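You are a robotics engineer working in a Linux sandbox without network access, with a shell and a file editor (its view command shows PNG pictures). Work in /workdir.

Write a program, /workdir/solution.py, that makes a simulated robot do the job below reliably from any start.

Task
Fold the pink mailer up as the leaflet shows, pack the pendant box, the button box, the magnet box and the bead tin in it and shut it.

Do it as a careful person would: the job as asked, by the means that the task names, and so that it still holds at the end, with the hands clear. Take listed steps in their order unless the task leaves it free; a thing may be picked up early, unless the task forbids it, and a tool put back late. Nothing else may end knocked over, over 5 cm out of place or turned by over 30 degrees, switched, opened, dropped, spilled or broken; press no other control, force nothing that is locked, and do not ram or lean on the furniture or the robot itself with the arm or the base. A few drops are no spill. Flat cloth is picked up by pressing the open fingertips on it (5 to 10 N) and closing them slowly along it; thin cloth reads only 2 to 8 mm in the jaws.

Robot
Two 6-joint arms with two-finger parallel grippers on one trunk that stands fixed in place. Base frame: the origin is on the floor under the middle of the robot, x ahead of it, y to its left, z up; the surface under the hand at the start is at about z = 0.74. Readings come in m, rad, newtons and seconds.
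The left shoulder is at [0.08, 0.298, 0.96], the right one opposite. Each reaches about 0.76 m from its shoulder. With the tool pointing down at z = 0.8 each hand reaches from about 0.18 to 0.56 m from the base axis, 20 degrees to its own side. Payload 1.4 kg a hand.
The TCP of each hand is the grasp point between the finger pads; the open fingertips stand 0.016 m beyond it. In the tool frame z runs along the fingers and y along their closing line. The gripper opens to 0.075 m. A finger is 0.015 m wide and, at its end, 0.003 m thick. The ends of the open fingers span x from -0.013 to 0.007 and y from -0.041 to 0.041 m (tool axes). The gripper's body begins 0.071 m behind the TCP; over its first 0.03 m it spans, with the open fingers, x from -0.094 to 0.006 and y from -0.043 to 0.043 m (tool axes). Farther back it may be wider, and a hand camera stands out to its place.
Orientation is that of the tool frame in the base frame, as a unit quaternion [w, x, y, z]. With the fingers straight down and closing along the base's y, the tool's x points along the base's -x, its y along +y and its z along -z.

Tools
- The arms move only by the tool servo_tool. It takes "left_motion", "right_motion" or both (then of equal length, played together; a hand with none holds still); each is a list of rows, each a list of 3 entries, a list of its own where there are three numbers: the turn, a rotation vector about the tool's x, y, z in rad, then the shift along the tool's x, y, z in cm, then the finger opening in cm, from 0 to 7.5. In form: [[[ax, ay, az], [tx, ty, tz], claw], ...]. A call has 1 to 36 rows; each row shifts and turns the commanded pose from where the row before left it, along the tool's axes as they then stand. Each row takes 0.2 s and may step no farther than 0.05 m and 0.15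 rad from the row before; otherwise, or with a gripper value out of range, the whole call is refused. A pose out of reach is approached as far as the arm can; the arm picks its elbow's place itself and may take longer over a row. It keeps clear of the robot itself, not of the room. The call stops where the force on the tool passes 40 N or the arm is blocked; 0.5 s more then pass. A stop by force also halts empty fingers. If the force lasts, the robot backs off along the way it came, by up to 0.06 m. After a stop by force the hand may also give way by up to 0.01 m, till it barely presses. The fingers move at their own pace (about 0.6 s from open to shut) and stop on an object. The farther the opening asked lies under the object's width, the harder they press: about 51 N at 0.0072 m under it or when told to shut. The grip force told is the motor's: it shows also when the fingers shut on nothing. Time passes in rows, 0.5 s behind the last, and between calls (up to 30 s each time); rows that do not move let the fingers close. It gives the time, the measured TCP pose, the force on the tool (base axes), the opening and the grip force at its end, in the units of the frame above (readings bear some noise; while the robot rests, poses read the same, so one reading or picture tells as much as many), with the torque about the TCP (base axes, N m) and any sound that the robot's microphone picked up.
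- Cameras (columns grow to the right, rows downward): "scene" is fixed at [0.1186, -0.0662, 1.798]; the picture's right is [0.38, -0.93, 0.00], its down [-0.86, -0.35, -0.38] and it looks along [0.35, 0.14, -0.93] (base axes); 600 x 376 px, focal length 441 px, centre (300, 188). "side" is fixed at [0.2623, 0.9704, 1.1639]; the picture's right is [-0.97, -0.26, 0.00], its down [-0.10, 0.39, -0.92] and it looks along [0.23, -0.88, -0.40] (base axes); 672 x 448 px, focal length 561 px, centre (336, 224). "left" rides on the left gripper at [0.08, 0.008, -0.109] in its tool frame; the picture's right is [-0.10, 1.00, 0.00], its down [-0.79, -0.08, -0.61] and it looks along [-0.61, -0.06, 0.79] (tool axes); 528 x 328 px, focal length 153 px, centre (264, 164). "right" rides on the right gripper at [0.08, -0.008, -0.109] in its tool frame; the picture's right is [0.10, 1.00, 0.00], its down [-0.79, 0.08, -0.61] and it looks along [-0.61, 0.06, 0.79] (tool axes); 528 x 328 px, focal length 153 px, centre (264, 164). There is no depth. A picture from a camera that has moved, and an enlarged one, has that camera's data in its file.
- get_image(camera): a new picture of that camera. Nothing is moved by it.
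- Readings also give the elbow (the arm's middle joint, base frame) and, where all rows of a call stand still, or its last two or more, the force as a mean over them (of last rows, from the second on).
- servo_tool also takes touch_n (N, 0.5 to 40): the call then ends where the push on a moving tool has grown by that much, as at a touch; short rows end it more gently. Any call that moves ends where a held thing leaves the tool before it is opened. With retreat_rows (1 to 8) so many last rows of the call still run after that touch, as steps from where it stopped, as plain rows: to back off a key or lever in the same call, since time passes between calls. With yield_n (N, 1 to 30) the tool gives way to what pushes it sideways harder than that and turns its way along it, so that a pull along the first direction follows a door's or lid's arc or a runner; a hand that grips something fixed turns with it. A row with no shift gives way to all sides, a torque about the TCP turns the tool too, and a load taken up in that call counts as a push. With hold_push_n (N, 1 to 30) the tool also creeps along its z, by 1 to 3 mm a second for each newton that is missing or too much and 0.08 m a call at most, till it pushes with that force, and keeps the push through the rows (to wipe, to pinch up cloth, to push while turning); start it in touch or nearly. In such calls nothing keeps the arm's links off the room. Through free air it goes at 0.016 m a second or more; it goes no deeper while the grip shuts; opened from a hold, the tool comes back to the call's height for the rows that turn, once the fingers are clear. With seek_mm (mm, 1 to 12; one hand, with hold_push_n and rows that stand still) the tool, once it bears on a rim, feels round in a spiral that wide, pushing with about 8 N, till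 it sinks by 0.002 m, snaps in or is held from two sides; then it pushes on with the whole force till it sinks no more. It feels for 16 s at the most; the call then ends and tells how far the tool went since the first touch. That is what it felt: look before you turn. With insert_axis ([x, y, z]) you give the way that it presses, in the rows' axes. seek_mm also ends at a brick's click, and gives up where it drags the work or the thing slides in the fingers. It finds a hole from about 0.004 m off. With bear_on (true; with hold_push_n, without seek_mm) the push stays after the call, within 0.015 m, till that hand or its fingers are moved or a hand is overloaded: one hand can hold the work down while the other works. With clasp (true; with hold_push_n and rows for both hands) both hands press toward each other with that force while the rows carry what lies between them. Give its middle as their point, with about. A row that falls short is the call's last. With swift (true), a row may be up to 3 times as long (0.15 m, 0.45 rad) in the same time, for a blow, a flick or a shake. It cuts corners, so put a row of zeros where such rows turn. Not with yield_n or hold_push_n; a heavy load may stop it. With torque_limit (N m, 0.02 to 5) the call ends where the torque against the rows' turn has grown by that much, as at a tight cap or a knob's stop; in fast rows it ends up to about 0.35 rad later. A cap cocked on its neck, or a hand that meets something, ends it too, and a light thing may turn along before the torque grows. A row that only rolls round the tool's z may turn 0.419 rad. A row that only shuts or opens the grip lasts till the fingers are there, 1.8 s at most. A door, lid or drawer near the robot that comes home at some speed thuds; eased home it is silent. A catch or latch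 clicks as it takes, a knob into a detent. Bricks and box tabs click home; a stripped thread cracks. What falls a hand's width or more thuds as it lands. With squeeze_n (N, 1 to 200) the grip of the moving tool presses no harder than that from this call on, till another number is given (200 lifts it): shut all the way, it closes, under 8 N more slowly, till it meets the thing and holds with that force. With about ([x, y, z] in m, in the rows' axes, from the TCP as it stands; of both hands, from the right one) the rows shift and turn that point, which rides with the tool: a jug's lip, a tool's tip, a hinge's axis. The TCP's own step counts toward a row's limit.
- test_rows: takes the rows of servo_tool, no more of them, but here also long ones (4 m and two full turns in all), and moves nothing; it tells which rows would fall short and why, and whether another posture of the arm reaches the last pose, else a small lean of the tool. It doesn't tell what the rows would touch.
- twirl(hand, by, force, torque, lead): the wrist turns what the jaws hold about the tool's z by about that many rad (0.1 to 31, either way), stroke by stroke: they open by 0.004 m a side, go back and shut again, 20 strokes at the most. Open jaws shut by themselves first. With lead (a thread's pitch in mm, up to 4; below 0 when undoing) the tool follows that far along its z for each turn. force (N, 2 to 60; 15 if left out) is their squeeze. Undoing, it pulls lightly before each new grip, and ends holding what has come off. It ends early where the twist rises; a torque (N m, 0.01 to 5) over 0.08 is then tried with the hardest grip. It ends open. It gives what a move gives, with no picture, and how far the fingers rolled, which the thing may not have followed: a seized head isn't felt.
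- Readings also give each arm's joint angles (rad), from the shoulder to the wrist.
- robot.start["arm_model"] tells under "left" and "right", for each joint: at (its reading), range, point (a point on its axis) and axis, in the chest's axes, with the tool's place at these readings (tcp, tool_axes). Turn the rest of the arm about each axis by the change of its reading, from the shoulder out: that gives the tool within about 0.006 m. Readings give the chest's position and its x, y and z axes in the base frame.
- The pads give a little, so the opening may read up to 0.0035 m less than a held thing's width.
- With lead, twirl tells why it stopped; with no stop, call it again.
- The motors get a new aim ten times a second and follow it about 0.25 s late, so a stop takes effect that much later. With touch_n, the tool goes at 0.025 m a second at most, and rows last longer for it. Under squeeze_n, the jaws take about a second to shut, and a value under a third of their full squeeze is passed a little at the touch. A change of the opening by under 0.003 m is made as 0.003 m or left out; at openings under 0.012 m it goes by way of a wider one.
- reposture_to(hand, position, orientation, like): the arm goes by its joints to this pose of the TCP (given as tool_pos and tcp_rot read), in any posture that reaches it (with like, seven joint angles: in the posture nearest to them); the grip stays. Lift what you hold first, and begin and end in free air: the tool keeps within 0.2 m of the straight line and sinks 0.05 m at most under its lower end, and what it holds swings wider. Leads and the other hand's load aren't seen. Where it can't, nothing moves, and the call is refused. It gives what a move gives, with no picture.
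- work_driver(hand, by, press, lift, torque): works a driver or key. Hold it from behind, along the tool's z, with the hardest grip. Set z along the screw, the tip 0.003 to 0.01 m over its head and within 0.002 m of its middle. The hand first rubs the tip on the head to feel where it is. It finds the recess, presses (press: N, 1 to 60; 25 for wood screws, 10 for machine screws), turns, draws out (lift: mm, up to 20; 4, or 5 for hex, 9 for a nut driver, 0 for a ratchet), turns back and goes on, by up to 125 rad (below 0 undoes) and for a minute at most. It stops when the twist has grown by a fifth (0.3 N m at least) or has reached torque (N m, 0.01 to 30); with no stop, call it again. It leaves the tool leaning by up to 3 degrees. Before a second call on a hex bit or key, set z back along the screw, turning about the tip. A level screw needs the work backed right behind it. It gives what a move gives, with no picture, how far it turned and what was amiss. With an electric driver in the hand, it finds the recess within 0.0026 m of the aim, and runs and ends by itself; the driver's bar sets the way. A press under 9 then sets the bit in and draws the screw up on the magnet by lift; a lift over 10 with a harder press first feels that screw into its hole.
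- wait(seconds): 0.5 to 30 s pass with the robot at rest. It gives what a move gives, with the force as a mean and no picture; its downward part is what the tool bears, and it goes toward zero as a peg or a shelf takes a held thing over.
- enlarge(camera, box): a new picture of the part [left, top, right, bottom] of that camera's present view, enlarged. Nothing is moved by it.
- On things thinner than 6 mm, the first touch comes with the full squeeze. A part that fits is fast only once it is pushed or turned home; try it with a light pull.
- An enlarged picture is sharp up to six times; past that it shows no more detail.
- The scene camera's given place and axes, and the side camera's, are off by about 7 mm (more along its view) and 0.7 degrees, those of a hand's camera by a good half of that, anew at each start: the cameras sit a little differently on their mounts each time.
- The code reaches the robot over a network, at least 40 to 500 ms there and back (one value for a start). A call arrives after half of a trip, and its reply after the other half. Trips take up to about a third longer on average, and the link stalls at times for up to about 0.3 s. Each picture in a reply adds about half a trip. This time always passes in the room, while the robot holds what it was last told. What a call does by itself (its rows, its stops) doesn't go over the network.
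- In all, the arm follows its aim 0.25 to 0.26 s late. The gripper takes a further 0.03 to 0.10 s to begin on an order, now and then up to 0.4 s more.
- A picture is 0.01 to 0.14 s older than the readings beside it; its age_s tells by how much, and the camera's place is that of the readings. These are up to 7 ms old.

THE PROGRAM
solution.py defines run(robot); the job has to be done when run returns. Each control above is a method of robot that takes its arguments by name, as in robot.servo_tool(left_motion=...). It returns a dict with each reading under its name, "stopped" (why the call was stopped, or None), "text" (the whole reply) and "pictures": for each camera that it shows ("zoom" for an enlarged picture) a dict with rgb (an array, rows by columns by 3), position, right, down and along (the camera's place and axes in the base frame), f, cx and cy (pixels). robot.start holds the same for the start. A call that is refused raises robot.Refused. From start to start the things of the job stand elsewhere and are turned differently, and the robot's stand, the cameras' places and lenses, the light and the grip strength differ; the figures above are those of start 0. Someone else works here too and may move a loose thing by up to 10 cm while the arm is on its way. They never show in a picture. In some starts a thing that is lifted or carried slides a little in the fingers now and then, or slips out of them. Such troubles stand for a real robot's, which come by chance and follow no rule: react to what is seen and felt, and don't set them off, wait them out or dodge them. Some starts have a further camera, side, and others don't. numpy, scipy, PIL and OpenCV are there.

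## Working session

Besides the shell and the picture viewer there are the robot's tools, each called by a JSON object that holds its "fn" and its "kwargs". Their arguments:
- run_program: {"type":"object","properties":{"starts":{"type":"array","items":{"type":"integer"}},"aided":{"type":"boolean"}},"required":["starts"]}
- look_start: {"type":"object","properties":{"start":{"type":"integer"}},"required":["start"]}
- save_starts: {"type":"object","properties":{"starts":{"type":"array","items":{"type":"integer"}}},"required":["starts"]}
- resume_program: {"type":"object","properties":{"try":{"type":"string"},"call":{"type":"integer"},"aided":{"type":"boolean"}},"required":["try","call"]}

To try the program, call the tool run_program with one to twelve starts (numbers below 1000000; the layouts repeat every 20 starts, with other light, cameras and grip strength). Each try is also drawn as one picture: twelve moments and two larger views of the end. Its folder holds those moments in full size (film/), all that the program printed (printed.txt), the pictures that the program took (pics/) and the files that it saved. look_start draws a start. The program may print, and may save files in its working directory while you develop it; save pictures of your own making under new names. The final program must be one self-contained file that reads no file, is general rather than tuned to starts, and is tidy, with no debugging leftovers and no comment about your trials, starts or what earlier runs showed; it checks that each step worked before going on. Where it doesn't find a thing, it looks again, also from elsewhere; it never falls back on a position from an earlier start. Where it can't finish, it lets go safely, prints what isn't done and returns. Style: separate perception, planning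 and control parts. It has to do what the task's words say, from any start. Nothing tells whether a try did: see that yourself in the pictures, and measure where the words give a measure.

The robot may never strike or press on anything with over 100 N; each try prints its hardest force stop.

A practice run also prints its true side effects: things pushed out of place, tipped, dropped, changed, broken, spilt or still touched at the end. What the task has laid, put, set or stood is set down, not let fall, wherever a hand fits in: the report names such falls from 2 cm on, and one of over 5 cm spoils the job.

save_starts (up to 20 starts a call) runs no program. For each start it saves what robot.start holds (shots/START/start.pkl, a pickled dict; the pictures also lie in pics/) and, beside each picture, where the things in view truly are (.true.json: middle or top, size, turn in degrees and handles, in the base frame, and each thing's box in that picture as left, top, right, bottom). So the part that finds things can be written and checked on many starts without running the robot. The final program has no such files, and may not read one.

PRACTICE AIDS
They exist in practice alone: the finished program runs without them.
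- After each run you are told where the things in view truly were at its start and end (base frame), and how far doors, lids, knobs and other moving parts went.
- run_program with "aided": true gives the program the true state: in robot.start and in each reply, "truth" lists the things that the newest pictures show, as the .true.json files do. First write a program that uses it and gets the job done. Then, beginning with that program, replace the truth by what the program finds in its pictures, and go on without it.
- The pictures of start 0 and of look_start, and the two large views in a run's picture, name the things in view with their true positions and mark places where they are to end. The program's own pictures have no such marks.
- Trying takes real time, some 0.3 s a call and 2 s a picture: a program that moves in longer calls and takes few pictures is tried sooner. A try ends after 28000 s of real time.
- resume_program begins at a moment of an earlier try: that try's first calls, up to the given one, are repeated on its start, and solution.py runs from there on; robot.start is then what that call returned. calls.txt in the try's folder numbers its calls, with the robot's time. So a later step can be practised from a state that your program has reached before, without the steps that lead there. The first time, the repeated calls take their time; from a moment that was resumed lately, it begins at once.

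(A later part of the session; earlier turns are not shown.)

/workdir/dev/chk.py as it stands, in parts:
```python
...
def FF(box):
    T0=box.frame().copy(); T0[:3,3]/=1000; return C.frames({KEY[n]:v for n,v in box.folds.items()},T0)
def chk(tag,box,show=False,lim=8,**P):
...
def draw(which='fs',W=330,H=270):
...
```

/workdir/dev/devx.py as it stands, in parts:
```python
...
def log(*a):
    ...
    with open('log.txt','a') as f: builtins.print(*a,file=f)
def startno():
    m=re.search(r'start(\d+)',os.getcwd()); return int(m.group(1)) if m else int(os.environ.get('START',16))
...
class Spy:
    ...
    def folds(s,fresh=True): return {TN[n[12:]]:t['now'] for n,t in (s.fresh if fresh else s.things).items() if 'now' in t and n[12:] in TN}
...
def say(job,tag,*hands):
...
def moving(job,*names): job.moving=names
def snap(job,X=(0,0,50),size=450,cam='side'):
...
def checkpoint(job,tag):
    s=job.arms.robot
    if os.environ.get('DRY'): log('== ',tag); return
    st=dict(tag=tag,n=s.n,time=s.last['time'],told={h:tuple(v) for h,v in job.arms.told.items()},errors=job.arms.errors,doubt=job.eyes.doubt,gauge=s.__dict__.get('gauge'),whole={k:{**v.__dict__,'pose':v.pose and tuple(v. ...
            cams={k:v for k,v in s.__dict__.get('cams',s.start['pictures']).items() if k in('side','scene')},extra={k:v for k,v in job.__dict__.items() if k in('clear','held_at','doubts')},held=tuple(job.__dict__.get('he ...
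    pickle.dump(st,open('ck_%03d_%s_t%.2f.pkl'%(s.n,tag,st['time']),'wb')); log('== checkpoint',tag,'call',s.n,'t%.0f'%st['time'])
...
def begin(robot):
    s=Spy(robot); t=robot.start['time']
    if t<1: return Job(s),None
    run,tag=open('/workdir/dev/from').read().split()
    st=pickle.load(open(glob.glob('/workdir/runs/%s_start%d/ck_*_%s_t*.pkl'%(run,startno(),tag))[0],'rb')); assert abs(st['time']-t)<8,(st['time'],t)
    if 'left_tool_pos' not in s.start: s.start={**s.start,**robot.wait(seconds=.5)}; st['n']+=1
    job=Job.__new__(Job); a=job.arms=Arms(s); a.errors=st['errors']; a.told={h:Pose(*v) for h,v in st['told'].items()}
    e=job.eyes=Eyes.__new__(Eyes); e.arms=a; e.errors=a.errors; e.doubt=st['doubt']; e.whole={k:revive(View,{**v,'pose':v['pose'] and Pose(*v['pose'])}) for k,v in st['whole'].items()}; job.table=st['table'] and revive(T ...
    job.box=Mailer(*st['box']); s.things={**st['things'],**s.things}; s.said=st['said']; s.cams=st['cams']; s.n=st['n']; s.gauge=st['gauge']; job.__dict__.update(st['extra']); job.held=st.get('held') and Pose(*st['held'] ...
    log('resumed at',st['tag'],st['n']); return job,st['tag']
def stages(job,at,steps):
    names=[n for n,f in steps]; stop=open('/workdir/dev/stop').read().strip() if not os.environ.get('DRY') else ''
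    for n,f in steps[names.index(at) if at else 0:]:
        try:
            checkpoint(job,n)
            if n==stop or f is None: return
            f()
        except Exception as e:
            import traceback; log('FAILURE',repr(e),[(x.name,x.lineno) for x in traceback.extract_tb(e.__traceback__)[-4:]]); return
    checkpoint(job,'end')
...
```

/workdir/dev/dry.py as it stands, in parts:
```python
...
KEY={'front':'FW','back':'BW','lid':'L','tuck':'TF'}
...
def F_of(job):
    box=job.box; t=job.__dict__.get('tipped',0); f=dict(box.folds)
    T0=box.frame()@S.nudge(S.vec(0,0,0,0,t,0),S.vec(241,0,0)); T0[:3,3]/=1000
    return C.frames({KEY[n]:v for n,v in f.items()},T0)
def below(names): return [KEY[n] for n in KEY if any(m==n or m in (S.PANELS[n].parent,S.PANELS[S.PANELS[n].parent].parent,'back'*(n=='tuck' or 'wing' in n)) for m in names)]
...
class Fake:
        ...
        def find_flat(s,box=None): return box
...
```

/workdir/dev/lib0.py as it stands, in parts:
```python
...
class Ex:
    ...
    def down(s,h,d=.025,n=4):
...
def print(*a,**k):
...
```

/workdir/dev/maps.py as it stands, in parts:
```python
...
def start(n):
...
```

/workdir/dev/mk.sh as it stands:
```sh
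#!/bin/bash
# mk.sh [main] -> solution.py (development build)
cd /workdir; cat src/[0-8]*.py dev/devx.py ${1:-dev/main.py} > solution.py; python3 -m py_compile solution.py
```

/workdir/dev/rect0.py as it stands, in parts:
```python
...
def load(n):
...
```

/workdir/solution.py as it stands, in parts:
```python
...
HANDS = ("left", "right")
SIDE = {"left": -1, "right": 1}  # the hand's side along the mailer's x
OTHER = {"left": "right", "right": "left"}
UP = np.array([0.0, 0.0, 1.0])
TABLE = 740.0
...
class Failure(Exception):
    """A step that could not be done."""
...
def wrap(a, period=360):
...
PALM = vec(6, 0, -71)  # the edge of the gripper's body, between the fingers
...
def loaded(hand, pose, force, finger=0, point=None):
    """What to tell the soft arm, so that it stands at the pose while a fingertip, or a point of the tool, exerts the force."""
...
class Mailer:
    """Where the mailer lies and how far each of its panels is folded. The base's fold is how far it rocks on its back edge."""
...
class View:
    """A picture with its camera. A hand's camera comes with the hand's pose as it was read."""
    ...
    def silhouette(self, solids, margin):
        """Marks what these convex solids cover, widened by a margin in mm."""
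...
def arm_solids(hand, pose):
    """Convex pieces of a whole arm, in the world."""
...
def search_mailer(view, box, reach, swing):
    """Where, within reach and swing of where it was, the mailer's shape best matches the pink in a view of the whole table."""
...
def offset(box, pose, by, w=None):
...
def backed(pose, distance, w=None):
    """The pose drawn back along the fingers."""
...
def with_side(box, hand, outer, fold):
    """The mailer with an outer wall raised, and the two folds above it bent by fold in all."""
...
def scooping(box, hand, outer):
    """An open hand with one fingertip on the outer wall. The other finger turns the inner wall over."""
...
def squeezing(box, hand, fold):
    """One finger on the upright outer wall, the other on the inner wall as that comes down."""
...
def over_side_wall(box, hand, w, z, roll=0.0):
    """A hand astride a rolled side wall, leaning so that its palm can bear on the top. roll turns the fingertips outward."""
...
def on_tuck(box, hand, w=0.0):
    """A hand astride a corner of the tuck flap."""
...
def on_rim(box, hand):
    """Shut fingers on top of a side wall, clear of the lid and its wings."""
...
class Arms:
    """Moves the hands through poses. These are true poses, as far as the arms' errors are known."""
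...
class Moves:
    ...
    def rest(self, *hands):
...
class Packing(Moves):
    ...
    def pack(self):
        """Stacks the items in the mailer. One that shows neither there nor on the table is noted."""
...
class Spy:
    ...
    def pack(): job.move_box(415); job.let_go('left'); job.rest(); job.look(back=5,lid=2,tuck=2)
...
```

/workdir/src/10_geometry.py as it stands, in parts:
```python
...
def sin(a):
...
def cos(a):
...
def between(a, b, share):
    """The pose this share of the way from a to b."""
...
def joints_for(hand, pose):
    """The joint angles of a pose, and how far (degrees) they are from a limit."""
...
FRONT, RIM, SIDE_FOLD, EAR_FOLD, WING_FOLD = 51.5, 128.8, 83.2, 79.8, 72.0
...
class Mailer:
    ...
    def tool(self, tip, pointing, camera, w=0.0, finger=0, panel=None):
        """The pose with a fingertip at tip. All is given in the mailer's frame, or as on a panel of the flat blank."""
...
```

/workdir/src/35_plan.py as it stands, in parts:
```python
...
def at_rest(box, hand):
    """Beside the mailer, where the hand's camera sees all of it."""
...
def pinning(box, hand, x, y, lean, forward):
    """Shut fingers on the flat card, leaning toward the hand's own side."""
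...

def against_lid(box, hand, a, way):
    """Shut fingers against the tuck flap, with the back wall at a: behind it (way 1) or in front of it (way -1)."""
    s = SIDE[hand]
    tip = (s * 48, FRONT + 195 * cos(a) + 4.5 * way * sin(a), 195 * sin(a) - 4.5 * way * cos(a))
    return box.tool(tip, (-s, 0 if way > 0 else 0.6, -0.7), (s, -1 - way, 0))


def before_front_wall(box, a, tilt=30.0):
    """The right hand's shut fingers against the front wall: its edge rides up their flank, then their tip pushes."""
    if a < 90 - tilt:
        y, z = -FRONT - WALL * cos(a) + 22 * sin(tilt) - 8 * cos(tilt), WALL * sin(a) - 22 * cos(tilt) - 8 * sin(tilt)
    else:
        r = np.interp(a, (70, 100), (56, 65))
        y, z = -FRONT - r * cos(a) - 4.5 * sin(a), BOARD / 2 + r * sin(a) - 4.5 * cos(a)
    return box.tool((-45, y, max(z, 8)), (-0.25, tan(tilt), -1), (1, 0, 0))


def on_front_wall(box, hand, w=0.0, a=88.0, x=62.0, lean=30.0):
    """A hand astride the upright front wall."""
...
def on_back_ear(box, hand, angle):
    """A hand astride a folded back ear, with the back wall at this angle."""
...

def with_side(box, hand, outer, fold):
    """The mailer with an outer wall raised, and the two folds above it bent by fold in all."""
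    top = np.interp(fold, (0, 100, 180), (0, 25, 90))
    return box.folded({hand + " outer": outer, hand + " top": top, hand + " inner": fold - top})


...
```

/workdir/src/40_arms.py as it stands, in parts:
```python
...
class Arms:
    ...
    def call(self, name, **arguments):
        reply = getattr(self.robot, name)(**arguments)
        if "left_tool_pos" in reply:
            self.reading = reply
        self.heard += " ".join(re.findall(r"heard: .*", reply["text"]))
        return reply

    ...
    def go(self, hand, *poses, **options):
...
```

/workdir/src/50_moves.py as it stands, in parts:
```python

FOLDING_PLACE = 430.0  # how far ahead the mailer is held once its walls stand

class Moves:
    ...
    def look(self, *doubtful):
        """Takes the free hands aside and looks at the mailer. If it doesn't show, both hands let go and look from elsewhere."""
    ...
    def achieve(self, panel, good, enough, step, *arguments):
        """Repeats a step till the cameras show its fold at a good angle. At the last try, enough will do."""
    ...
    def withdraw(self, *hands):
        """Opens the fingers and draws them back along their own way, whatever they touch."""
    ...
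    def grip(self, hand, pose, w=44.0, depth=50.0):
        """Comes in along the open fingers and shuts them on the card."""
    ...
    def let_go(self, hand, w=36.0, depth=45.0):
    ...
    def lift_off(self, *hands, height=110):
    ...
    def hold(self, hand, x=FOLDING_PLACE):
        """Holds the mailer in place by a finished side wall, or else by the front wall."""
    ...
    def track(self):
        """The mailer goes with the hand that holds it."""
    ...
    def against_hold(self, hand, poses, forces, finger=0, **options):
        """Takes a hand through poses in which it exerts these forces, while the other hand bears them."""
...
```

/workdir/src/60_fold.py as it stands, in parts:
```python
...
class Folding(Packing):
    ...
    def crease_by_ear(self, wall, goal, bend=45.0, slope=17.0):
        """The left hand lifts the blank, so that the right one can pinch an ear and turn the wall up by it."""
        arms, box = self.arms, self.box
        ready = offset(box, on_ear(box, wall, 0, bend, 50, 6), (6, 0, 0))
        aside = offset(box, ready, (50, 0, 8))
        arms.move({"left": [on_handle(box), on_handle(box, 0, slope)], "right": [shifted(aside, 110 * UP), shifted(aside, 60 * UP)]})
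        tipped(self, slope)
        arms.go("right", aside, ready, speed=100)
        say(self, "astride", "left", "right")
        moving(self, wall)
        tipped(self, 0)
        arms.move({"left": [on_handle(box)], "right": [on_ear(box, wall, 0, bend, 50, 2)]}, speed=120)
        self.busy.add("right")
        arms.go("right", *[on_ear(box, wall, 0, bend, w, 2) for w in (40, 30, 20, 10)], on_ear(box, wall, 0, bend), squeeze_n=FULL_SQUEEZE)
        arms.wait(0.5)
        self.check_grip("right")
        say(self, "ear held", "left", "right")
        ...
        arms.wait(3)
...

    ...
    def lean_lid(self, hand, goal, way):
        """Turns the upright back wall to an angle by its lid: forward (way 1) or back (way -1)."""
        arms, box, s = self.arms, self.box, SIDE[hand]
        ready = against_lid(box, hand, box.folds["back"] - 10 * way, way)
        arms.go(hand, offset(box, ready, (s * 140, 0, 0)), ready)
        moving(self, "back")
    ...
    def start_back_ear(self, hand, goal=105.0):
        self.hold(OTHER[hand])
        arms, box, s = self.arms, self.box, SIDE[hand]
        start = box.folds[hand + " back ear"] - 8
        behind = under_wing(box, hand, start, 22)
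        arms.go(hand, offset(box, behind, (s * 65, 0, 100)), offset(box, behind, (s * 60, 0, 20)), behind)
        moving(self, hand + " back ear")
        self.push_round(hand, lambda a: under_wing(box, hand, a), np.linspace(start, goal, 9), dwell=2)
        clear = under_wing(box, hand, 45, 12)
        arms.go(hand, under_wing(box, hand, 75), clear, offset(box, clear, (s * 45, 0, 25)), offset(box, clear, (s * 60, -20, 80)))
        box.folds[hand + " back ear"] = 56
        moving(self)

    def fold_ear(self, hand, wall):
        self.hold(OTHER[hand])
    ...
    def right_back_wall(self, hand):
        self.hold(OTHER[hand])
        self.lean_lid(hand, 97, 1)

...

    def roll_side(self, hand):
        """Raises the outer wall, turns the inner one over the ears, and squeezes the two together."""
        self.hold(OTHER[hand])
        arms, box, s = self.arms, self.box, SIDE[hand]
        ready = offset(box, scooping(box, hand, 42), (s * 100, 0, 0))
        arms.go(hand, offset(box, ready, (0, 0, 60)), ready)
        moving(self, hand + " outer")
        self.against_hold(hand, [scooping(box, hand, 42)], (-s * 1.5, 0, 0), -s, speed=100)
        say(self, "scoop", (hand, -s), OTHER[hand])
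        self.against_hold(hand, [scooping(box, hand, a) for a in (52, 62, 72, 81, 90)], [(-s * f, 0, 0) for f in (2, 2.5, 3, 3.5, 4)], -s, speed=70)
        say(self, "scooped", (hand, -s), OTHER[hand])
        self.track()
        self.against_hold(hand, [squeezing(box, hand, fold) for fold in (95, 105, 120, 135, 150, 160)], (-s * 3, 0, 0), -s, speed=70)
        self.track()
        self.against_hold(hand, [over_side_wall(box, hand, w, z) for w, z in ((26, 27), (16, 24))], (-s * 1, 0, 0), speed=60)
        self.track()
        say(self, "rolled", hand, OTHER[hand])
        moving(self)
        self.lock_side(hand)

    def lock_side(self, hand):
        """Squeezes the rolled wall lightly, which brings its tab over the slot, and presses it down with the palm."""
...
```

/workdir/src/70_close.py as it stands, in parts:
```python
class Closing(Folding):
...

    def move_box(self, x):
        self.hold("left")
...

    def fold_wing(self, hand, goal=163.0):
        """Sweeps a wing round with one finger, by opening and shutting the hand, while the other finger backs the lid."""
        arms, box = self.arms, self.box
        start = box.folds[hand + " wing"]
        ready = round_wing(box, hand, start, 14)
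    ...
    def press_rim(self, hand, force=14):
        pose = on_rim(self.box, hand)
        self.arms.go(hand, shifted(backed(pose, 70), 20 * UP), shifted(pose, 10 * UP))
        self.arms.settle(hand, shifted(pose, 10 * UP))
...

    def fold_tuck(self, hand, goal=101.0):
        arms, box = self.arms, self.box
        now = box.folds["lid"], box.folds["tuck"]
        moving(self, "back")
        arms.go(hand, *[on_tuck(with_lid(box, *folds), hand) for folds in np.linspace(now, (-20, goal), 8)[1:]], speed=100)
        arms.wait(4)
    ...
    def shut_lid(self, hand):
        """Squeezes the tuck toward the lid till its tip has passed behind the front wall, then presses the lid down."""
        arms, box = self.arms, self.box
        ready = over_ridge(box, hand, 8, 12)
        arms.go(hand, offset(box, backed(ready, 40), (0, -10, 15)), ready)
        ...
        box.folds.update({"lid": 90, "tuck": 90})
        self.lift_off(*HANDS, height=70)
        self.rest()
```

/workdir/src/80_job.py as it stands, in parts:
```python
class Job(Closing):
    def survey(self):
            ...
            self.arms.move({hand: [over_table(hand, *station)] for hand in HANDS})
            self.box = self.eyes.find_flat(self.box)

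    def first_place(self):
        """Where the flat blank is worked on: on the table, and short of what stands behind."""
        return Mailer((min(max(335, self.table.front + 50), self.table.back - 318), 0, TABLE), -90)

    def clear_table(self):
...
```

```bash
cd /workdir && python3 - <<'EOF'
import re
def sub(path, old, new, cnt=1):
    s=open(path).read(); assert s.count(old)>=1,(path,old); s=s.replace(old,new) if cnt==0 else s.replace(old,new,cnt); open(path,'w').write(s)

sub('src/40_arms.py','''        reply = getattr(self.robot, name)(**arguments)
        if "left_tool_pos"''','''        try:
            reply = getattr(self.robot, name)(**arguments)
        except self.robot.Refused as refusal:
            raise Failure("the robot refused a call: %s" % refusal)
        if "left_tool_pos"''')

s=open('src/60_fold.py').read()
i=s.index('    def roll_side(self, hand):'); j=s.index('    def lock_side(self, hand):')
s=s[:i]+'''    def roll_side(self, hand):
        """Raises the outer wall, turns the inner one over the ears, and squeezes the two together."""
        arms, box, s = self.arms, self.box, SIDE[hand]
        ready = offset(box, scooping(box, hand, 42), (s * 100, 0, 0))
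        arms.go(hand, offset(box, ready, (0, 0, 60)), ready)
        moving(self, hand + " outer")
        self.against_hold(hand, [scooping(box, hand, 42)], (-s * 1.5, 0, 0), -s, speed=100)
        say(self, "scoop", (hand, -s), OTHER[hand])
        self.against_hold(hand, [scooping(box, hand, a) for a in (52, 62, 72, 81, 90)], [(-s * f, 0, 0) for f in (2, 2.5, 3, 3.5, 4)], -s, speed=70)
        say(self, "scooped", (hand, -s), OTHER[hand])
        self.track()
        self.against_hold(hand, [squeezing(box, hand, fold) for fold in (95, 105, 120, 135, 150, 160)], (-s * 3, 0, 0), -s, speed=70)
        self.track()
        self.against_hold(hand, [over_side_wall(box, hand, w, z) for w, z in ((26, 27), (16, 24))], (-s * 1, 0, 0), speed=60)
        self.track()
        say(self, "rolled", hand, OTHER[hand])
        moving(self)

'''+s[j:]
s=s.replace('''        arms, box = self.arms, self.box

        def pressing(force, roll, w=0.0):
            return loaded(hand, over_side_wall(box, hand, w, 9, roll), -force * UP, point=PALM)

        arms.heard = ""
''','''        self.hold(OTHER[hand])
        arms, box = self.arms, self.box

        def pressing(force, roll, w=0.0):
            return loaded(hand, over_side_wall(box, hand, w, 9, roll), -force * UP, point=PALM)

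        arms.heard = ""
        if box.folds[hand + " outer"] < 80:
            self.roll_side(hand)
        else:
            arms.go(hand, backed(over_side_wall(box, hand, 50, 30), 80), over_side_wall(box, hand, 50, 30))
        self.busy.add(hand)
''')
s+='''
    def raise_walls(self):
        """The front and back walls. The inner walls are creased first, since the hands hold the blank by them."""
        self.achieve("left inner", 25, 20, self.crease_side, "left")
        self.achieve("back", 20, 18, self.crease_wall, "back")
        self.achieve("back", 74, 68, self.raise_back)
        self.achieve("front", 20, 18, self.crease_wall, "front")
        self.achieve("right inner", 25, 20, self.crease_side, "right")
        self.achieve("front", 80, 76, self.raise_front)

    def fold_ears(self, hand):
        self.achieve(hand + " back ear", 35, 30, self.start_back_ear, hand)
        self.achieve(hand + " back ear", 88, 75, self.fold_ear, hand, "back")
        self.achieve(hand + " front ear", 84, 75, self.fold_ear, hand, "front")

    def build_side(self, hand):
        for _ in range(3):
            if not self.locked:
                self.achieve("back", 88, 80, self.right_back_wall, hand)
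            self.achieve(hand + " outer", 30, 25, self.crease_outer, hand)
            if self.attempt(self.lock_side, hand):
                self.let_go(hand, depth=55)
                self.look()
                return
            self.box = with_side(self.box, hand, 50, 100)
            self.look(hand + " outer", hand + " inner")
        raise Failure("could not lock the %s wall" % hand)
'''
open('src/60_fold.py','w').write(s)

s=open('src/70_close.py').read()
i=s.index('    def move_box(self, x):'); j=s.index('    def fold_wing(self')
s=s[:i]+'''    def hold_tuck(self, hand):
        """Holds the lid by its tuck flap, with the other hand free."""
        if hand not in self.busy:
            self.grip(hand, on_tuck(self.box, hand), 50, 45)
        if OTHER[hand] in self.busy:
            self.let_go(OTHER[hand])

'''+s[j:]
s=s.replace('''the other finger backs the lid."""
''','''the other finger backs the lid."""
        self.hold_tuck(OTHER[hand])
''')
s=s.replace('''        pose = on_rim(self.box, hand)
''','''        if hand in self.busy:
            return
        self.busy.add(hand)
        pose = on_rim(self.box, hand)
''')
s=s.replace('''    def fold_tuck(self, hand, goal=101.0):
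''','''    def fold_tuck(self, hand, goal=101.0):
        if hand not in self.busy:
            self.grip(hand, on_tuck(self.box, hand), 50, 45)
        self.press_rim(OTHER[hand])
''')
s=s.replace('''then presses the lid down."""
''','''then presses the lid down."""
        self.press_rim(OTHER[hand])
''')
s=s.replace('''        self.lift_off(*HANDS, height=70)
        self.rest()
''','''        self.lift_off(*HANDS, height=70)

    def bend_flaps(self):
        self.look()
        self.achieve("right wing", 86, 78, self.fold_wing, "right")
        self.achieve("left wing", 86, 78, self.fold_wing, "left")
        self.achieve("tuck", 45, 35, self.fold_tuck, "right")

    def shut(self):
        self.achieve("lid", 85, 82, self.shut_lid, "right")
''')
open('src/70_close.py','w').write(s)

s=open('src/80_job.py').read()
s=s.replace('''            self.box = self.eyes.find_flat(self.box)

    def first_place''','''            self.box = self.eyes.find_flat(self.box) or self.box
        if not self.box:
            raise Failure("could not find the blank")

    def first_place''')
s=s.replace('''            self.box = self.eyes.find_flat(self.box)
            if np.linalg''','''            box = self.eyes.find_flat(self.box)
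            if box:
                self.box = box
            else:
                self.look()
            if np.linalg''')
s+='''
    def fill(self):
        self.hold("left", PACKING_PLACE)
        self.let_go("left")
        self.look()
        self.pack()

    def steps(self):
        return [("find the blank", self.survey),
                ("make room for it", self.clear_table),
                ("raise the front and back walls", self.raise_walls),
                ("fold the left ears in", lambda: self.fold_ears("left")),
                ("roll and lock the left wall", lambda: self.build_side("left")),
                ("fold the right ears in", lambda: self.fold_ears("right")),
                ("roll and lock the right wall", lambda: self.build_side("right")),
                ("pack the four things", self.fill),
                ("bend the lid's flaps", self.bend_flaps),
                ("shut the lid", self.shut)]
'''
open('src/80_job.py','w').write(s)
sub('src/50_moves.py','''FOLDING_PLACE = 430.0  # how far ahead the mailer is held once its walls stand''','''FOLDING_PLACE, PACKING_PLACE = 430.0, 415.0  # how far ahead the mailer is held once its walls stand''')
EOF
cat > src/90_run.py <<'EOF'


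def run(robot):
    job = Job(robot)
    steps = job.steps()
    try:
        while steps:
            steps[0][1]()
            del steps[0]
    except Failure as failure:
        print("Giving up:", failure)
        job.withdraw(*HANDS)
    for doubt in job.doubts:
        print("Not certain:", doubt)
    print("Not done: " + "; ".join(name for name, _ in steps) if steps else "The mailer is folded, packed and shut.")
EOF
cat > dev/main.py <<'EOF'
def run(robot):
    job,at=begin(robot)
    tags=['cal','clear','walls','lears','lside','rears','rside','pack','flaps','shut']
    stages(job,at,[(t,f) for t,(n,f) in zip(tags,job.steps())]+[('end',None)])
    snap(job,(0,0,60),250)
EOF
python3 - <<'EOF'
p='/workdir/dev/devx.py'; s=open(p).read()
s=s.replace("if k in('clear','held_at','doubts')}","if k in('clear','held_at','doubts','locked','busy','holder')}")
s=s.replace("""def stages(job,at,steps):
""","""def stages(job,at,steps):
    att=job.attempt
    def attempt(step,*a):
        checkpoint(job,'%s-%s%d'%(job.stage,step.__name__.replace('_',''),job.arms.robot.n)); return att(step,*a)
    job.attempt=attempt; at=at and at.split('-')[0]
""")
s=s.replace("""            checkpoint(job,n)
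            if n==stop""","""            job.stage=n; checkpoint(job,n)
            if n==stop""")
s=s.replace("def startno():","def print(*a): log('PRINT',*a); builtins.print(*a)\ndef startno():")
s=s.replace("""    run,tag=open('/workdir/dev/from').read().split()
    st=pickle.load(open(glob.glob('/workdir/runs/%s_start%d/ck_*_%s_t*.pkl'%(run,startno(),tag))[0],'rb')); assert abs(st['time']-t)<8,(st['time'],t)
""","""    run=open('/workdir/dev/from').read().split()[0]
    f=min(sorted(glob.glob('/workdir/runs/%s_start%d/ck_*.pkl'%(run,startno()))),key=lambda f:abs(float(f.rsplit('_t',1)[1][:-4])-t))
    st=pickle.load(open(f,'rb')); assert abs(st['time']-t)<8,(st['time'],t)
""")
open(p,'w').write(s)
p='/workdir/dev/dry.py'; s=open(p).read()
s=s.replace("for n,v in f.items()},T0)","for n,v in f.items() if n in KEY},T0)"); open(p,'w').write(s)
p='/workdir/dev/chk.py'; s=open(p).read()
s=s.replace("for n,v in box.folds.items()},T0)","for n,v in box.folds.items() if n in KEY},T0)"); open(p,'w').write(s)
EOF
dev/mk.sh && grep -n "self.rest(\|search_blank" solution.py; python3 -m pyflakes solution.py 2>/dev/null | head; cat shots/0/*scene*.true.json | head -c 600; ls shots/0
```

```text
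pics
start.pklcat: 'shots/0/*scene*.true.json': No such file or directory
```

```bash
cd /workdir && ls shots/0/pics; python3 -c "
import json;d=json.load(open('shots/0/pics/000_scene.true.json'));print(str(d)[:700])"
```

```text
000_left.json
000_left.png
000_left.true.json
000_right.json
000_right.png
000_right.true.json
000_scene.json
000_scene.png
000_scene.true.json
000_side.json
000_side.png
000_side.true.json
{'time_s': 0.0, 'things': [{'name': 'pink mailer', 'centre': [0.404, 0.18, 0.741], 'size': [0.166, 0.103, 0.003], 'yaw': -75.0, 'tilt': 0, 'foot_top_z': [0.74, 0.743], 'box': [219, 190, 290, 236]}, {'name': 'pendant box', 'centre': [0.603, 0.42, 0.748], 'size': [0.064, 0.046, 0.016], 'yaw': 7.0, 'tilt': 0, 'foot_top_z': [0.74, 0.755], 'box': [197, 104, 216, 122]}, {'name': 'pink mailer inside', 'top': [0.408, 0.181, 0.743], 'size': [0.122, 0.076], 'yaw': -75.0}, {'name': 'button box', 'centre': [0.437, 0.498, 0.748], 'size': [0.058, 0.044, 0.016], 'yaw': -37.0, 'tilt': 0, 'foot_top_z': [0.74, 0.755]}, {'name': 'magnet box', 'centre': [0.436, -0.228, 0.748], 'size': [0.05, 0.05, 0.016], 'yaw'
```

```bash
cd /workdir && cat > dev/ts.py <<'EOF'
import os,sys,json,pickle,time; os.environ['DRY']='1'; sys.path.insert(0,'/workdir')
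from solution import *
for n in range(20):
    st=pickle.load(open('shots/%d/start.pkl'%n,'rb')); v=View(st['pictures']['scene'])
    t=[x for x in json.load(open('shots/%d/pics/000_scene.true.json'%n))['things'] if x['name']=='pink mailer']
    class R: start=st
    a=Arms(R); 
    for h in HANDS: v.hidden|=v.silhouette(arm_solids(h,a.pose(h)),10)
    t0=time.time(); b=search_mailer(v,Mailer((400,0,TABLE),0),500,180)
    if t: t=t[0]; print(n,(b.origin[:2]-1000*np.array(t['centre'][:2])).round(), round(wrap(b.yaw-t['yaw'])),'| true',np.round(1000*np.array(t['centre'][:2])),t['yaw'],'%.1fs'%(time.time()-t0))
    else: print(n,b.origin,b.yaw)
EOF
python3 dev/ts.py
```

```text
PRINT 0 [14. -2.] 0 | true [404. 180.] -75.0 0.3s
0 [14. -2.] 0 | true [404. 180.] -75.0 0.3s
PRINT 1 [-2. -4.] -1 | true [315.  96.] -98.0 0.4s
1 [-2. -4.] -1 | true [315.  96.] -98.0 0.4s
PRINT 2 [  0. -16.] 0 | true [497. -66.] -36.0 0.4s
2 [  0. -16.] 0 | true [497. -66.] -36.0 0.4s
PRINT 3 [-0.  6.] 0 | true [353. -19.] -69.0 0.4s
3 [-0.  6.] 0 | true [353. -19.] -69.0 0.4s
PRINT 4 [ 8. 20.] 1 | true [469. 158.] 146.0 0.4s
4 [ 8. 20.] 1 | true [469. 158.] 146.0 0.4s
PRINT 5 [-10.  -0.] 0 | true [423. -32.] -96.0 0.5s
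5 [-10.  -0.] 0 | true [423. -32.] -96.0 0.5s
PRINT 6 [-10.  -4.] 1 | true [338.  -9.] -88.0 0.5s
6 [-10.  -4.] 1 | true [338.  -9.] -88.0 0.5s
PRINT 7 [-6.  4.] 1 | true [403.  99.] -94.0 0.5s
7 [-6.  4.] 1 | true [403.  99.] -94.0 0.5s
PRINT 8 [30. -2.] -2 | true [408.   5.] -100.0 0.5s
8 [30. -2.] -2 | true [408.   5.] -100.0 0.5s
PRINT 9 [ -2. -16.] 1 | true [355.  94.] -88.0 0.5s
9 [ -2. -16.] 1 | true [355.  94.] -88.0 0.5s
PRINT 10 [ 6. -6.] 0 | true [457. -12.] -69.0 0.5s
10 [ 6. -6.] 0 | true [457. -12.] -69.0 0.5s
PRINT 11 [-4. -2.] -1 | true [252.  54.] -68.0 0.5s
11 [-4. -2.] -1 | true [252.  54.] -68.0 0.5s
PRINT 12 [-2. -6.] -1 | true [329.  74.] -65.0 0.3s
12 [-2. -6.] -1 | true [329.  74.] -65.0 0.3s
PRINT 13 [-14.  -4.] 2 | true [336.  67.] -98.0 0.4s
13 [-14.  -4.] 2 | true [336.  67.] -98.0 0.4s
PRINT 14 [12.  4.] 1 | true [445. 113.] -73.0 0.4s
14 [12.  4.] 1 | true [445. 113.] -73.0 0.4s
PRINT 15 [-8.  4.] 0 | true [400.  29.] -57.0 0.4s
15 [-8.  4.] 0 | true [400.  29.] -57.0 0.4s
PRINT 16 [18.  4.] 1 | true [384.   4.] -94.0 0.4s
16 [18.  4.] 1 | true [384.   4.] -94.0 0.4s
PRINT 17 [ 8. -8.] -1 | true [389.  -4.] -101.0 0.4s
17 [ 8. -8.] -1 | true [389.  -4.] -101.0 0.4s
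PRINT 18 [ 0. -4.] 1 | true [432. 127.] -76.0 0.4s
18 [ 0. -4.] 1 | true [432. 127.] -76.0 0.4s
PRINT 19 [18. -6.] 0 | true [479.  53.] 123.0 0.5s
19 [18. -6.] 0 | true [479.  53.] 123.0 0.5s
```

```bash
cd /workdir && cat > dev/c1.py <<'EOF'
import sys; sys.path.insert(0,'/workdir/dev')
from chk import *
for x,hand,way,angs,f in ((345,'right',-1,(105,95,80),{}),(430,'left',1,(60,70,85,97),{'front':88,'left back ear':92,'left front ear':92,'left inner':35,'right inner':35})):
    for a in angs:
        box=Mailer((x,0,TABLE),-90,{'back':a,**f})
        P={hand:against_lid(box,hand,a,way)}
        if way>0: P['right']=on_front_wall(box,'right')
        else: P['left']=pinning(box,'left',-145,0,28,0)
        chk((x,hand,way,a),box,show=a in(80,70,97),**P)
        P[hand]=offset(box,P[hand],(SIDE[hand]*140,0,0)); chk('   aside',box,**P)
draw('fs')
EOF
python3 dev/c1.py
```

```text
PRINT (345, 'right', -1, 105) |r TF:f-=-0 |l flow2 LOW:f+=-1
(345, 'right', -1, 105) |r TF:f-=-0 |l flow2 LOW:f+=-1
PRINT    aside |r |l flow2 LOW:f+=-1
   aside |r |l flow2 LOW:f+=-1
PRINT (345, 'right', -1, 95) |r TF:f-=-1 |l flow2 LOW:f+=-1
(345, 'right', -1, 95) |r TF:f-=-1 |l flow2 LOW:f+=-1
PRINT    aside |r |l flow2 LOW:f+=-1
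   aside |r |l flow2 LOW:f+=-1
PRINT (345, 'right', -1, 80) |r TF:f-=-1 |l flow2 LOW:f+=-1
(345, 'right', -1, 80) |r TF:f-=-1 |l flow2 LOW:f+=-1
PRINT    aside |r |l flow2 LOW:f+=-1
   aside |r |l flow2 LOW:f+=-1
PRINT (430, 'left', 1, 60) |l IK-19(J3) |r FW:f-=-2 RFE:f-=-2
(430, 'left', 1, 60) |l IK-19(J3) |r FW:f-=-2 RFE:f-=-2
PRINT    aside |l IK-27(J4) |r FW:f-=-2 RFE:f-=-2
   aside |l IK-27(J4) |r FW:f-=-2 RFE:f-=-2
PRINT (430, 'left', 1, 70) |l IK-6(J4) TF:f+=-4 |r FW:f-=-2 RFE:f-=-2
(430, 'left', 1, 70) |l IK-6(J4) TF:f+=-4 |r FW:f-=-2 RFE:f-=-2
PRINT    aside |l IK-14(J4) |r FW:f-=-2 RFE:f-=-2
   aside |l IK-14(J4) |r FW:f-=-2 RFE:f-=-2
PRINT (430, 'left', 1, 85) |l TF:f-=-3 |r FW:f-=-2 RFE:f-=-2
(430, 'left', 1, 85) |l TF:f-=-3 |r FW:f-=-2 RFE:f-=-2
PRINT    aside |l IK2(J4) |r FW:f-=-2 RFE:f-=-2
   aside |l IK2(J4) |r FW:f-=-2 RFE:f-=-2
PRINT (430, 'left', 1, 97) |l TF:f-=-2 |r FW:f-=-2 RFE:f-=-2 TF:j4=-2
(430, 'left', 1, 97) |l TF:f-=-2 |r FW:f-=-2 RFE:f-=-2 TF:j4=-2
PRINT    aside |l IK12(J4) |r FW:f-=-2 RFE:f-=-2 TF:j4=-2
   aside |l IK12(J4) |r FW:f-=-2 RFE:f-=-2 TF:j4=-2
```

```bash
cd /workdir && sed -i "s/^def print(\*a): log('PRINT',\*a); builtins.print(\*a)/def print(*a):\n    if not os.environ.get('DRY'): log('PRINT',*a)\n    builtins.print(*a)/" dev/devx.py && dev/mk.sh; grep -n "def right_back_wall" -A22 dev/old_fold.py | head -40; grep -n "on_back_ear" src/*.py; git log --oneline 2>/dev/null | head -3
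```

```text
src/35_plan.py:106:def on_back_ear(box, hand, angle):
```

View /workdir/pics/m.png

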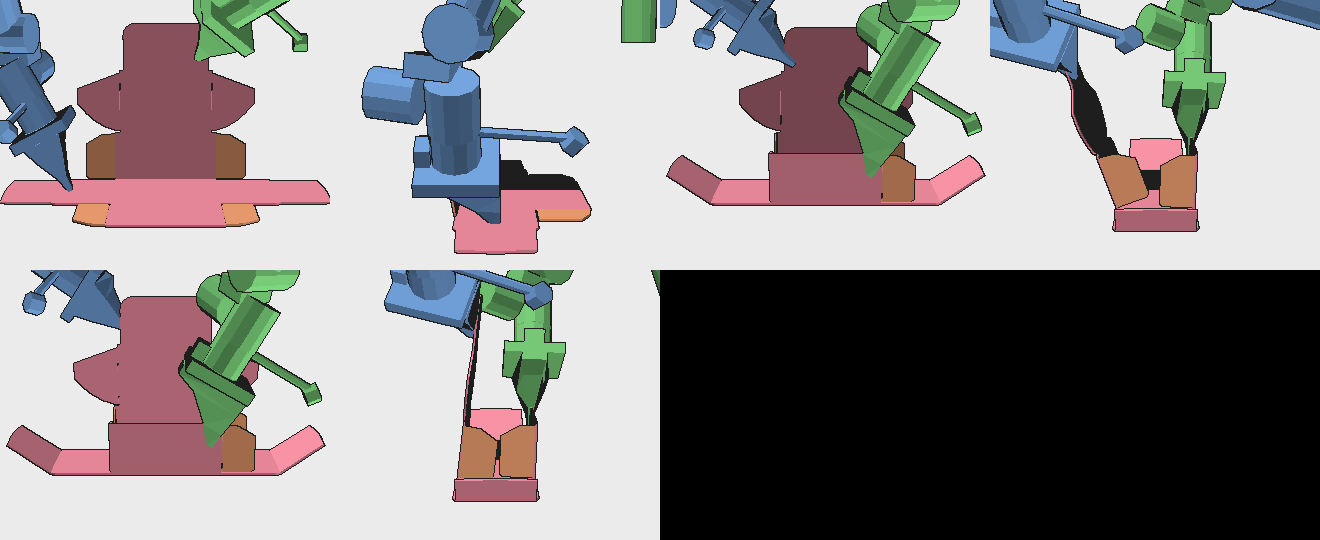

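```bash
cd /workdir && cat > dev/c1.py <<'EOF'
import sys; sys.path.insert(0,'/workdir/dev')
from chk import *
def bw(box,hand,a,fw,dn,cam,r=134,x=120):
    s=SIDE[hand]
    tip=(s*x,FRONT+r*cos(a)+4.5*sin(a),r*sin(a)-4.5*cos(a))
    return box.tool(tip,(-s,fw,-dn),cam)
box=Mailer((430,0,TABLE),-90)
for cam in ((0,-1,0),(0,0,1),(0,0,-1),(0,1,0),(0,-1,-1),(0,1,-1)):
  for fw,dn in ((0,.6),(.2,.6),(.2,1),(.3,.4),(.3,1.5)):
    print(cam,fw,dn,[round(joints_for('left',offset(box,bw(box,'left',a,fw,dn,cam),(-o,0,0)))[1]) for a,o in ((52,0),(52,50),(60,0),(60,50),(70,0),(97,0))])
EOF
python3 dev/c1.py
```

```text
(0, -1, 0) 0 0.6 [-7, -13, 0, -6, 9, 29]
(0, -1, 0) 0.2 0.6 [19, 14, 26, 20, 31, 31]
(0, -1, 0) 0.2 1 [10, 8, 16, 14, 25, 45]
(0, -1, 0) 0.3 0.4 [25, 22, 25, 22, 25, 25]
(0, -1, 0) 0.3 1.5 [8, 8, 14, 15, 23, 47]
(0, 0, 1) 0 0.6 [14, 7, 22, 14, 28, 28]
(0, 0, 1) 0.2 0.6 [6, 17, 6, 17, 6, 6]
(0, 0, 1) 0.2 1 [9, 17, 9, 17, 8, 8]
(0, 0, 1) 0.3 0.4 [-12, 0, -12, 1, -12, -12]
(0, 0, 1) 0.3 1.5 [2, 9, 1, 9, 1, 0]
(0, 0, -1) 0 0.6 [15, 10, 21, 16, 29, 30]
(0, 0, -1) 0.2 0.6 [33, 30, 33, 30, 33, 33]
(0, 0, -1) 0.2 1 [26, 26, 32, 32, 41, 47]
(0, 0, -1) 0.3 0.4 [27, 23, 27, 23, 27, 28]
(0, 0, -1) 0.3 1.5 [20, 23, 26, 28, 34, 50]
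(0, 1, 0) 0 0.6 [-56, -56, -56, -55, -56, -55]
(0, 1, 0) 0.2 0.6 [-39, -50, -39, -51, -38, -37]
(0, 1, 0) 0.2 1 [-44, -53, -44, -53, -43, -41]
(0, 1, 0) 0.3 0.4 [-22, -34, -21, -34, -21, -20]
(0, 1, 0) 0.3 1.5 [-43, -50, -43, -50, -42, -40]
(0, -1, -1) 0 0.6 [-2, -7, 5, -1, 14, 29]
(0, -1, -1) 0.2 0.6 [24, 19, 31, 26, 32, 32]
(0, -1, -1) 0.2 1 [12, 11, 18, 17, 27, 46]
(0, -1, -1) 0.3 0.4 [26, 23, 26, 23, 26, 26]
(0, -1, -1) 0.3 1.5 [9, 10, 15, 16, 23, 47]
(0, 1, -1) 0 0.6 [-12, -24, -12, -24, -12, -10]
(0, 1, -1) 0.2 0.6 [8, -3, 8, -3, 8, 10]
(0, 1, -1) 0.2 1 [-3, -11, -2, -11, -2, 0]
(0, 1, -1) 0.3 0.4 [27, 16, 27, 16, 28, 29]
(0, 1, -1) 0.3 1.5 [-7, -14, -7, -14, -6, -4]
```

```bash
cd /workdir && python3 - <<'EOF'
s=open('src/35_plan.py').read()
i=s.index('def against_lid('); j=s.index('def before_front_wall(')
s=s[:i]+'''def against_wing(box, hand, a, way):
    """Shut fingers against a flat wing, with the back wall at a: behind it (way 1) or in front of it (way -1)."""
    s, gap = SIDE[hand], 8 if way > 0 else -5
    return box.tool((s * 112, FRONT + 134 * cos(a) + gap * sin(a), 134 * sin(a) - gap * cos(a)), (-s, 0.15, -0.6), -UP)


'''+s[j:]
i=s.index('def on_back_ear('); j=s.index('def with_side(')
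s=s[:i]+s[j:]
open('src/35_plan.py','w').write(s)
s=open('src/60_fold.py').read()
s=s.replace('against_lid','against_wing').replace('(s * 140, 0, 0)','(s * 60, 0, 10)').replace('by its lid: forward','by a wing of its lid: forward').replace('self.lean_lid(hand, 97, 1)','self.lean_lid(hand, 96, 1)')
open('src/60_fold.py','w').write(s)
EOF
dev/mk.sh; cat > dev/c1.py <<'EOF'
import sys; sys.path.insert(0,'/workdir/dev')
from chk import *
for x,hand,way,angs,f in ((345,'right',-1,(105,95,80),{'left inner':35}),(430,'left',1,(55,70,85,93),{'front':88,'left back ear':92,'left front ear':92,'left inner':35,'right inner':35})):
    for a in angs:
        box=Mailer((x,0,TABLE),-90,{'back':a,**f})
        P={hand:against_wing(box,hand,a,way)}
        if way>0: P['right']=on_front_wall(box,'right')
        else: P['left']=pinning(box,'left',-145,0,28,0)
        chk((x,hand,way,a),box,show=a in(80,70,93),**P)
        P[hand]=offset(box,P[hand],(SIDE[hand]*60,0,10)); chk('   aside',box,**P)
        print('   rest',at_rest(box,hand).p,'->',P[hand].p)
        for sh in (.25,.5,.75): chk('     way',box,**{hand:between(at_rest(box,hand),P[hand],sh)})
draw('fs')
EOF
python3 dev/c1.py | grep -v "way |.$"
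```

```text
(345, 'right', -1, 105) |r RLW:f-=-5 |l flow2 LOW:f+=-1 LIW:tool=12
   aside |r |l flow2 LOW:f+=-1 LIW:tool=12
   rest [ 320. -280.  925.] -> [ 355.1 -184.6  888. ]
(345, 'right', -1, 95) |r RLW:f-=-3 |l flow2 LOW:f+=-1 LIW:tool=12
   aside |r |l flow2 LOW:f+=-1 LIW:tool=12
   rest [ 320. -280.  925.] -> [ 378.  -184.6  892.9]
(345, 'right', -1, 80) |r RLW:f-=0 |l flow2 LOW:f+=-1 LIW:tool=12
   aside |r |l flow2 LOW:f+=-1 LIW:tool=12
   rest [ 320. -280.  925.] -> [ 413.  -184.6  892.7]
(430, 'left', 1, 55) |l LLW:f+=-5 |r FW:f-=-2 RFE:f-=-2
   aside |l |r FW:f-=-2 RFE:f-=-2
   rest [370. 280. 925.] -> [563.  184.6 865.1]
(430, 'left', 1, 70) |l LLW:f-=-4 |r FW:f-=-2 RFE:f-=-2
   aside |l |r FW:f-=-2 RFE:f-=-2
   rest [370. 280. 925.] -> [533.  184.6 883.1]
(430, 'left', 1, 85) |l LLW:f-=-5 |r FW:f-=-2 RFE:f-=-2
   aside |l |r FW:f-=-2 RFE:f-=-2
   rest [370. 280. 925.] -> [499.3 184.6 892.7]
(430, 'left', 1, 93) |l LLW:f-=-5 |r FW:f-=-2 RFE:f-=-2 TF:j4=12
   aside |l |r FW:f-=-2 RFE:f-=-2 TF:j4=12
   rest [370. 280. 925.] -> [480.6 184.6 894.1]
```

```bash
cd /workdir && sed -i 's/self.lean_lid(hand, 96, 1)/self.lean_lid(hand, 94, 1)/' src/60_fold.py && dev/mk.sh && cat dev/stop
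```

```text
end
```

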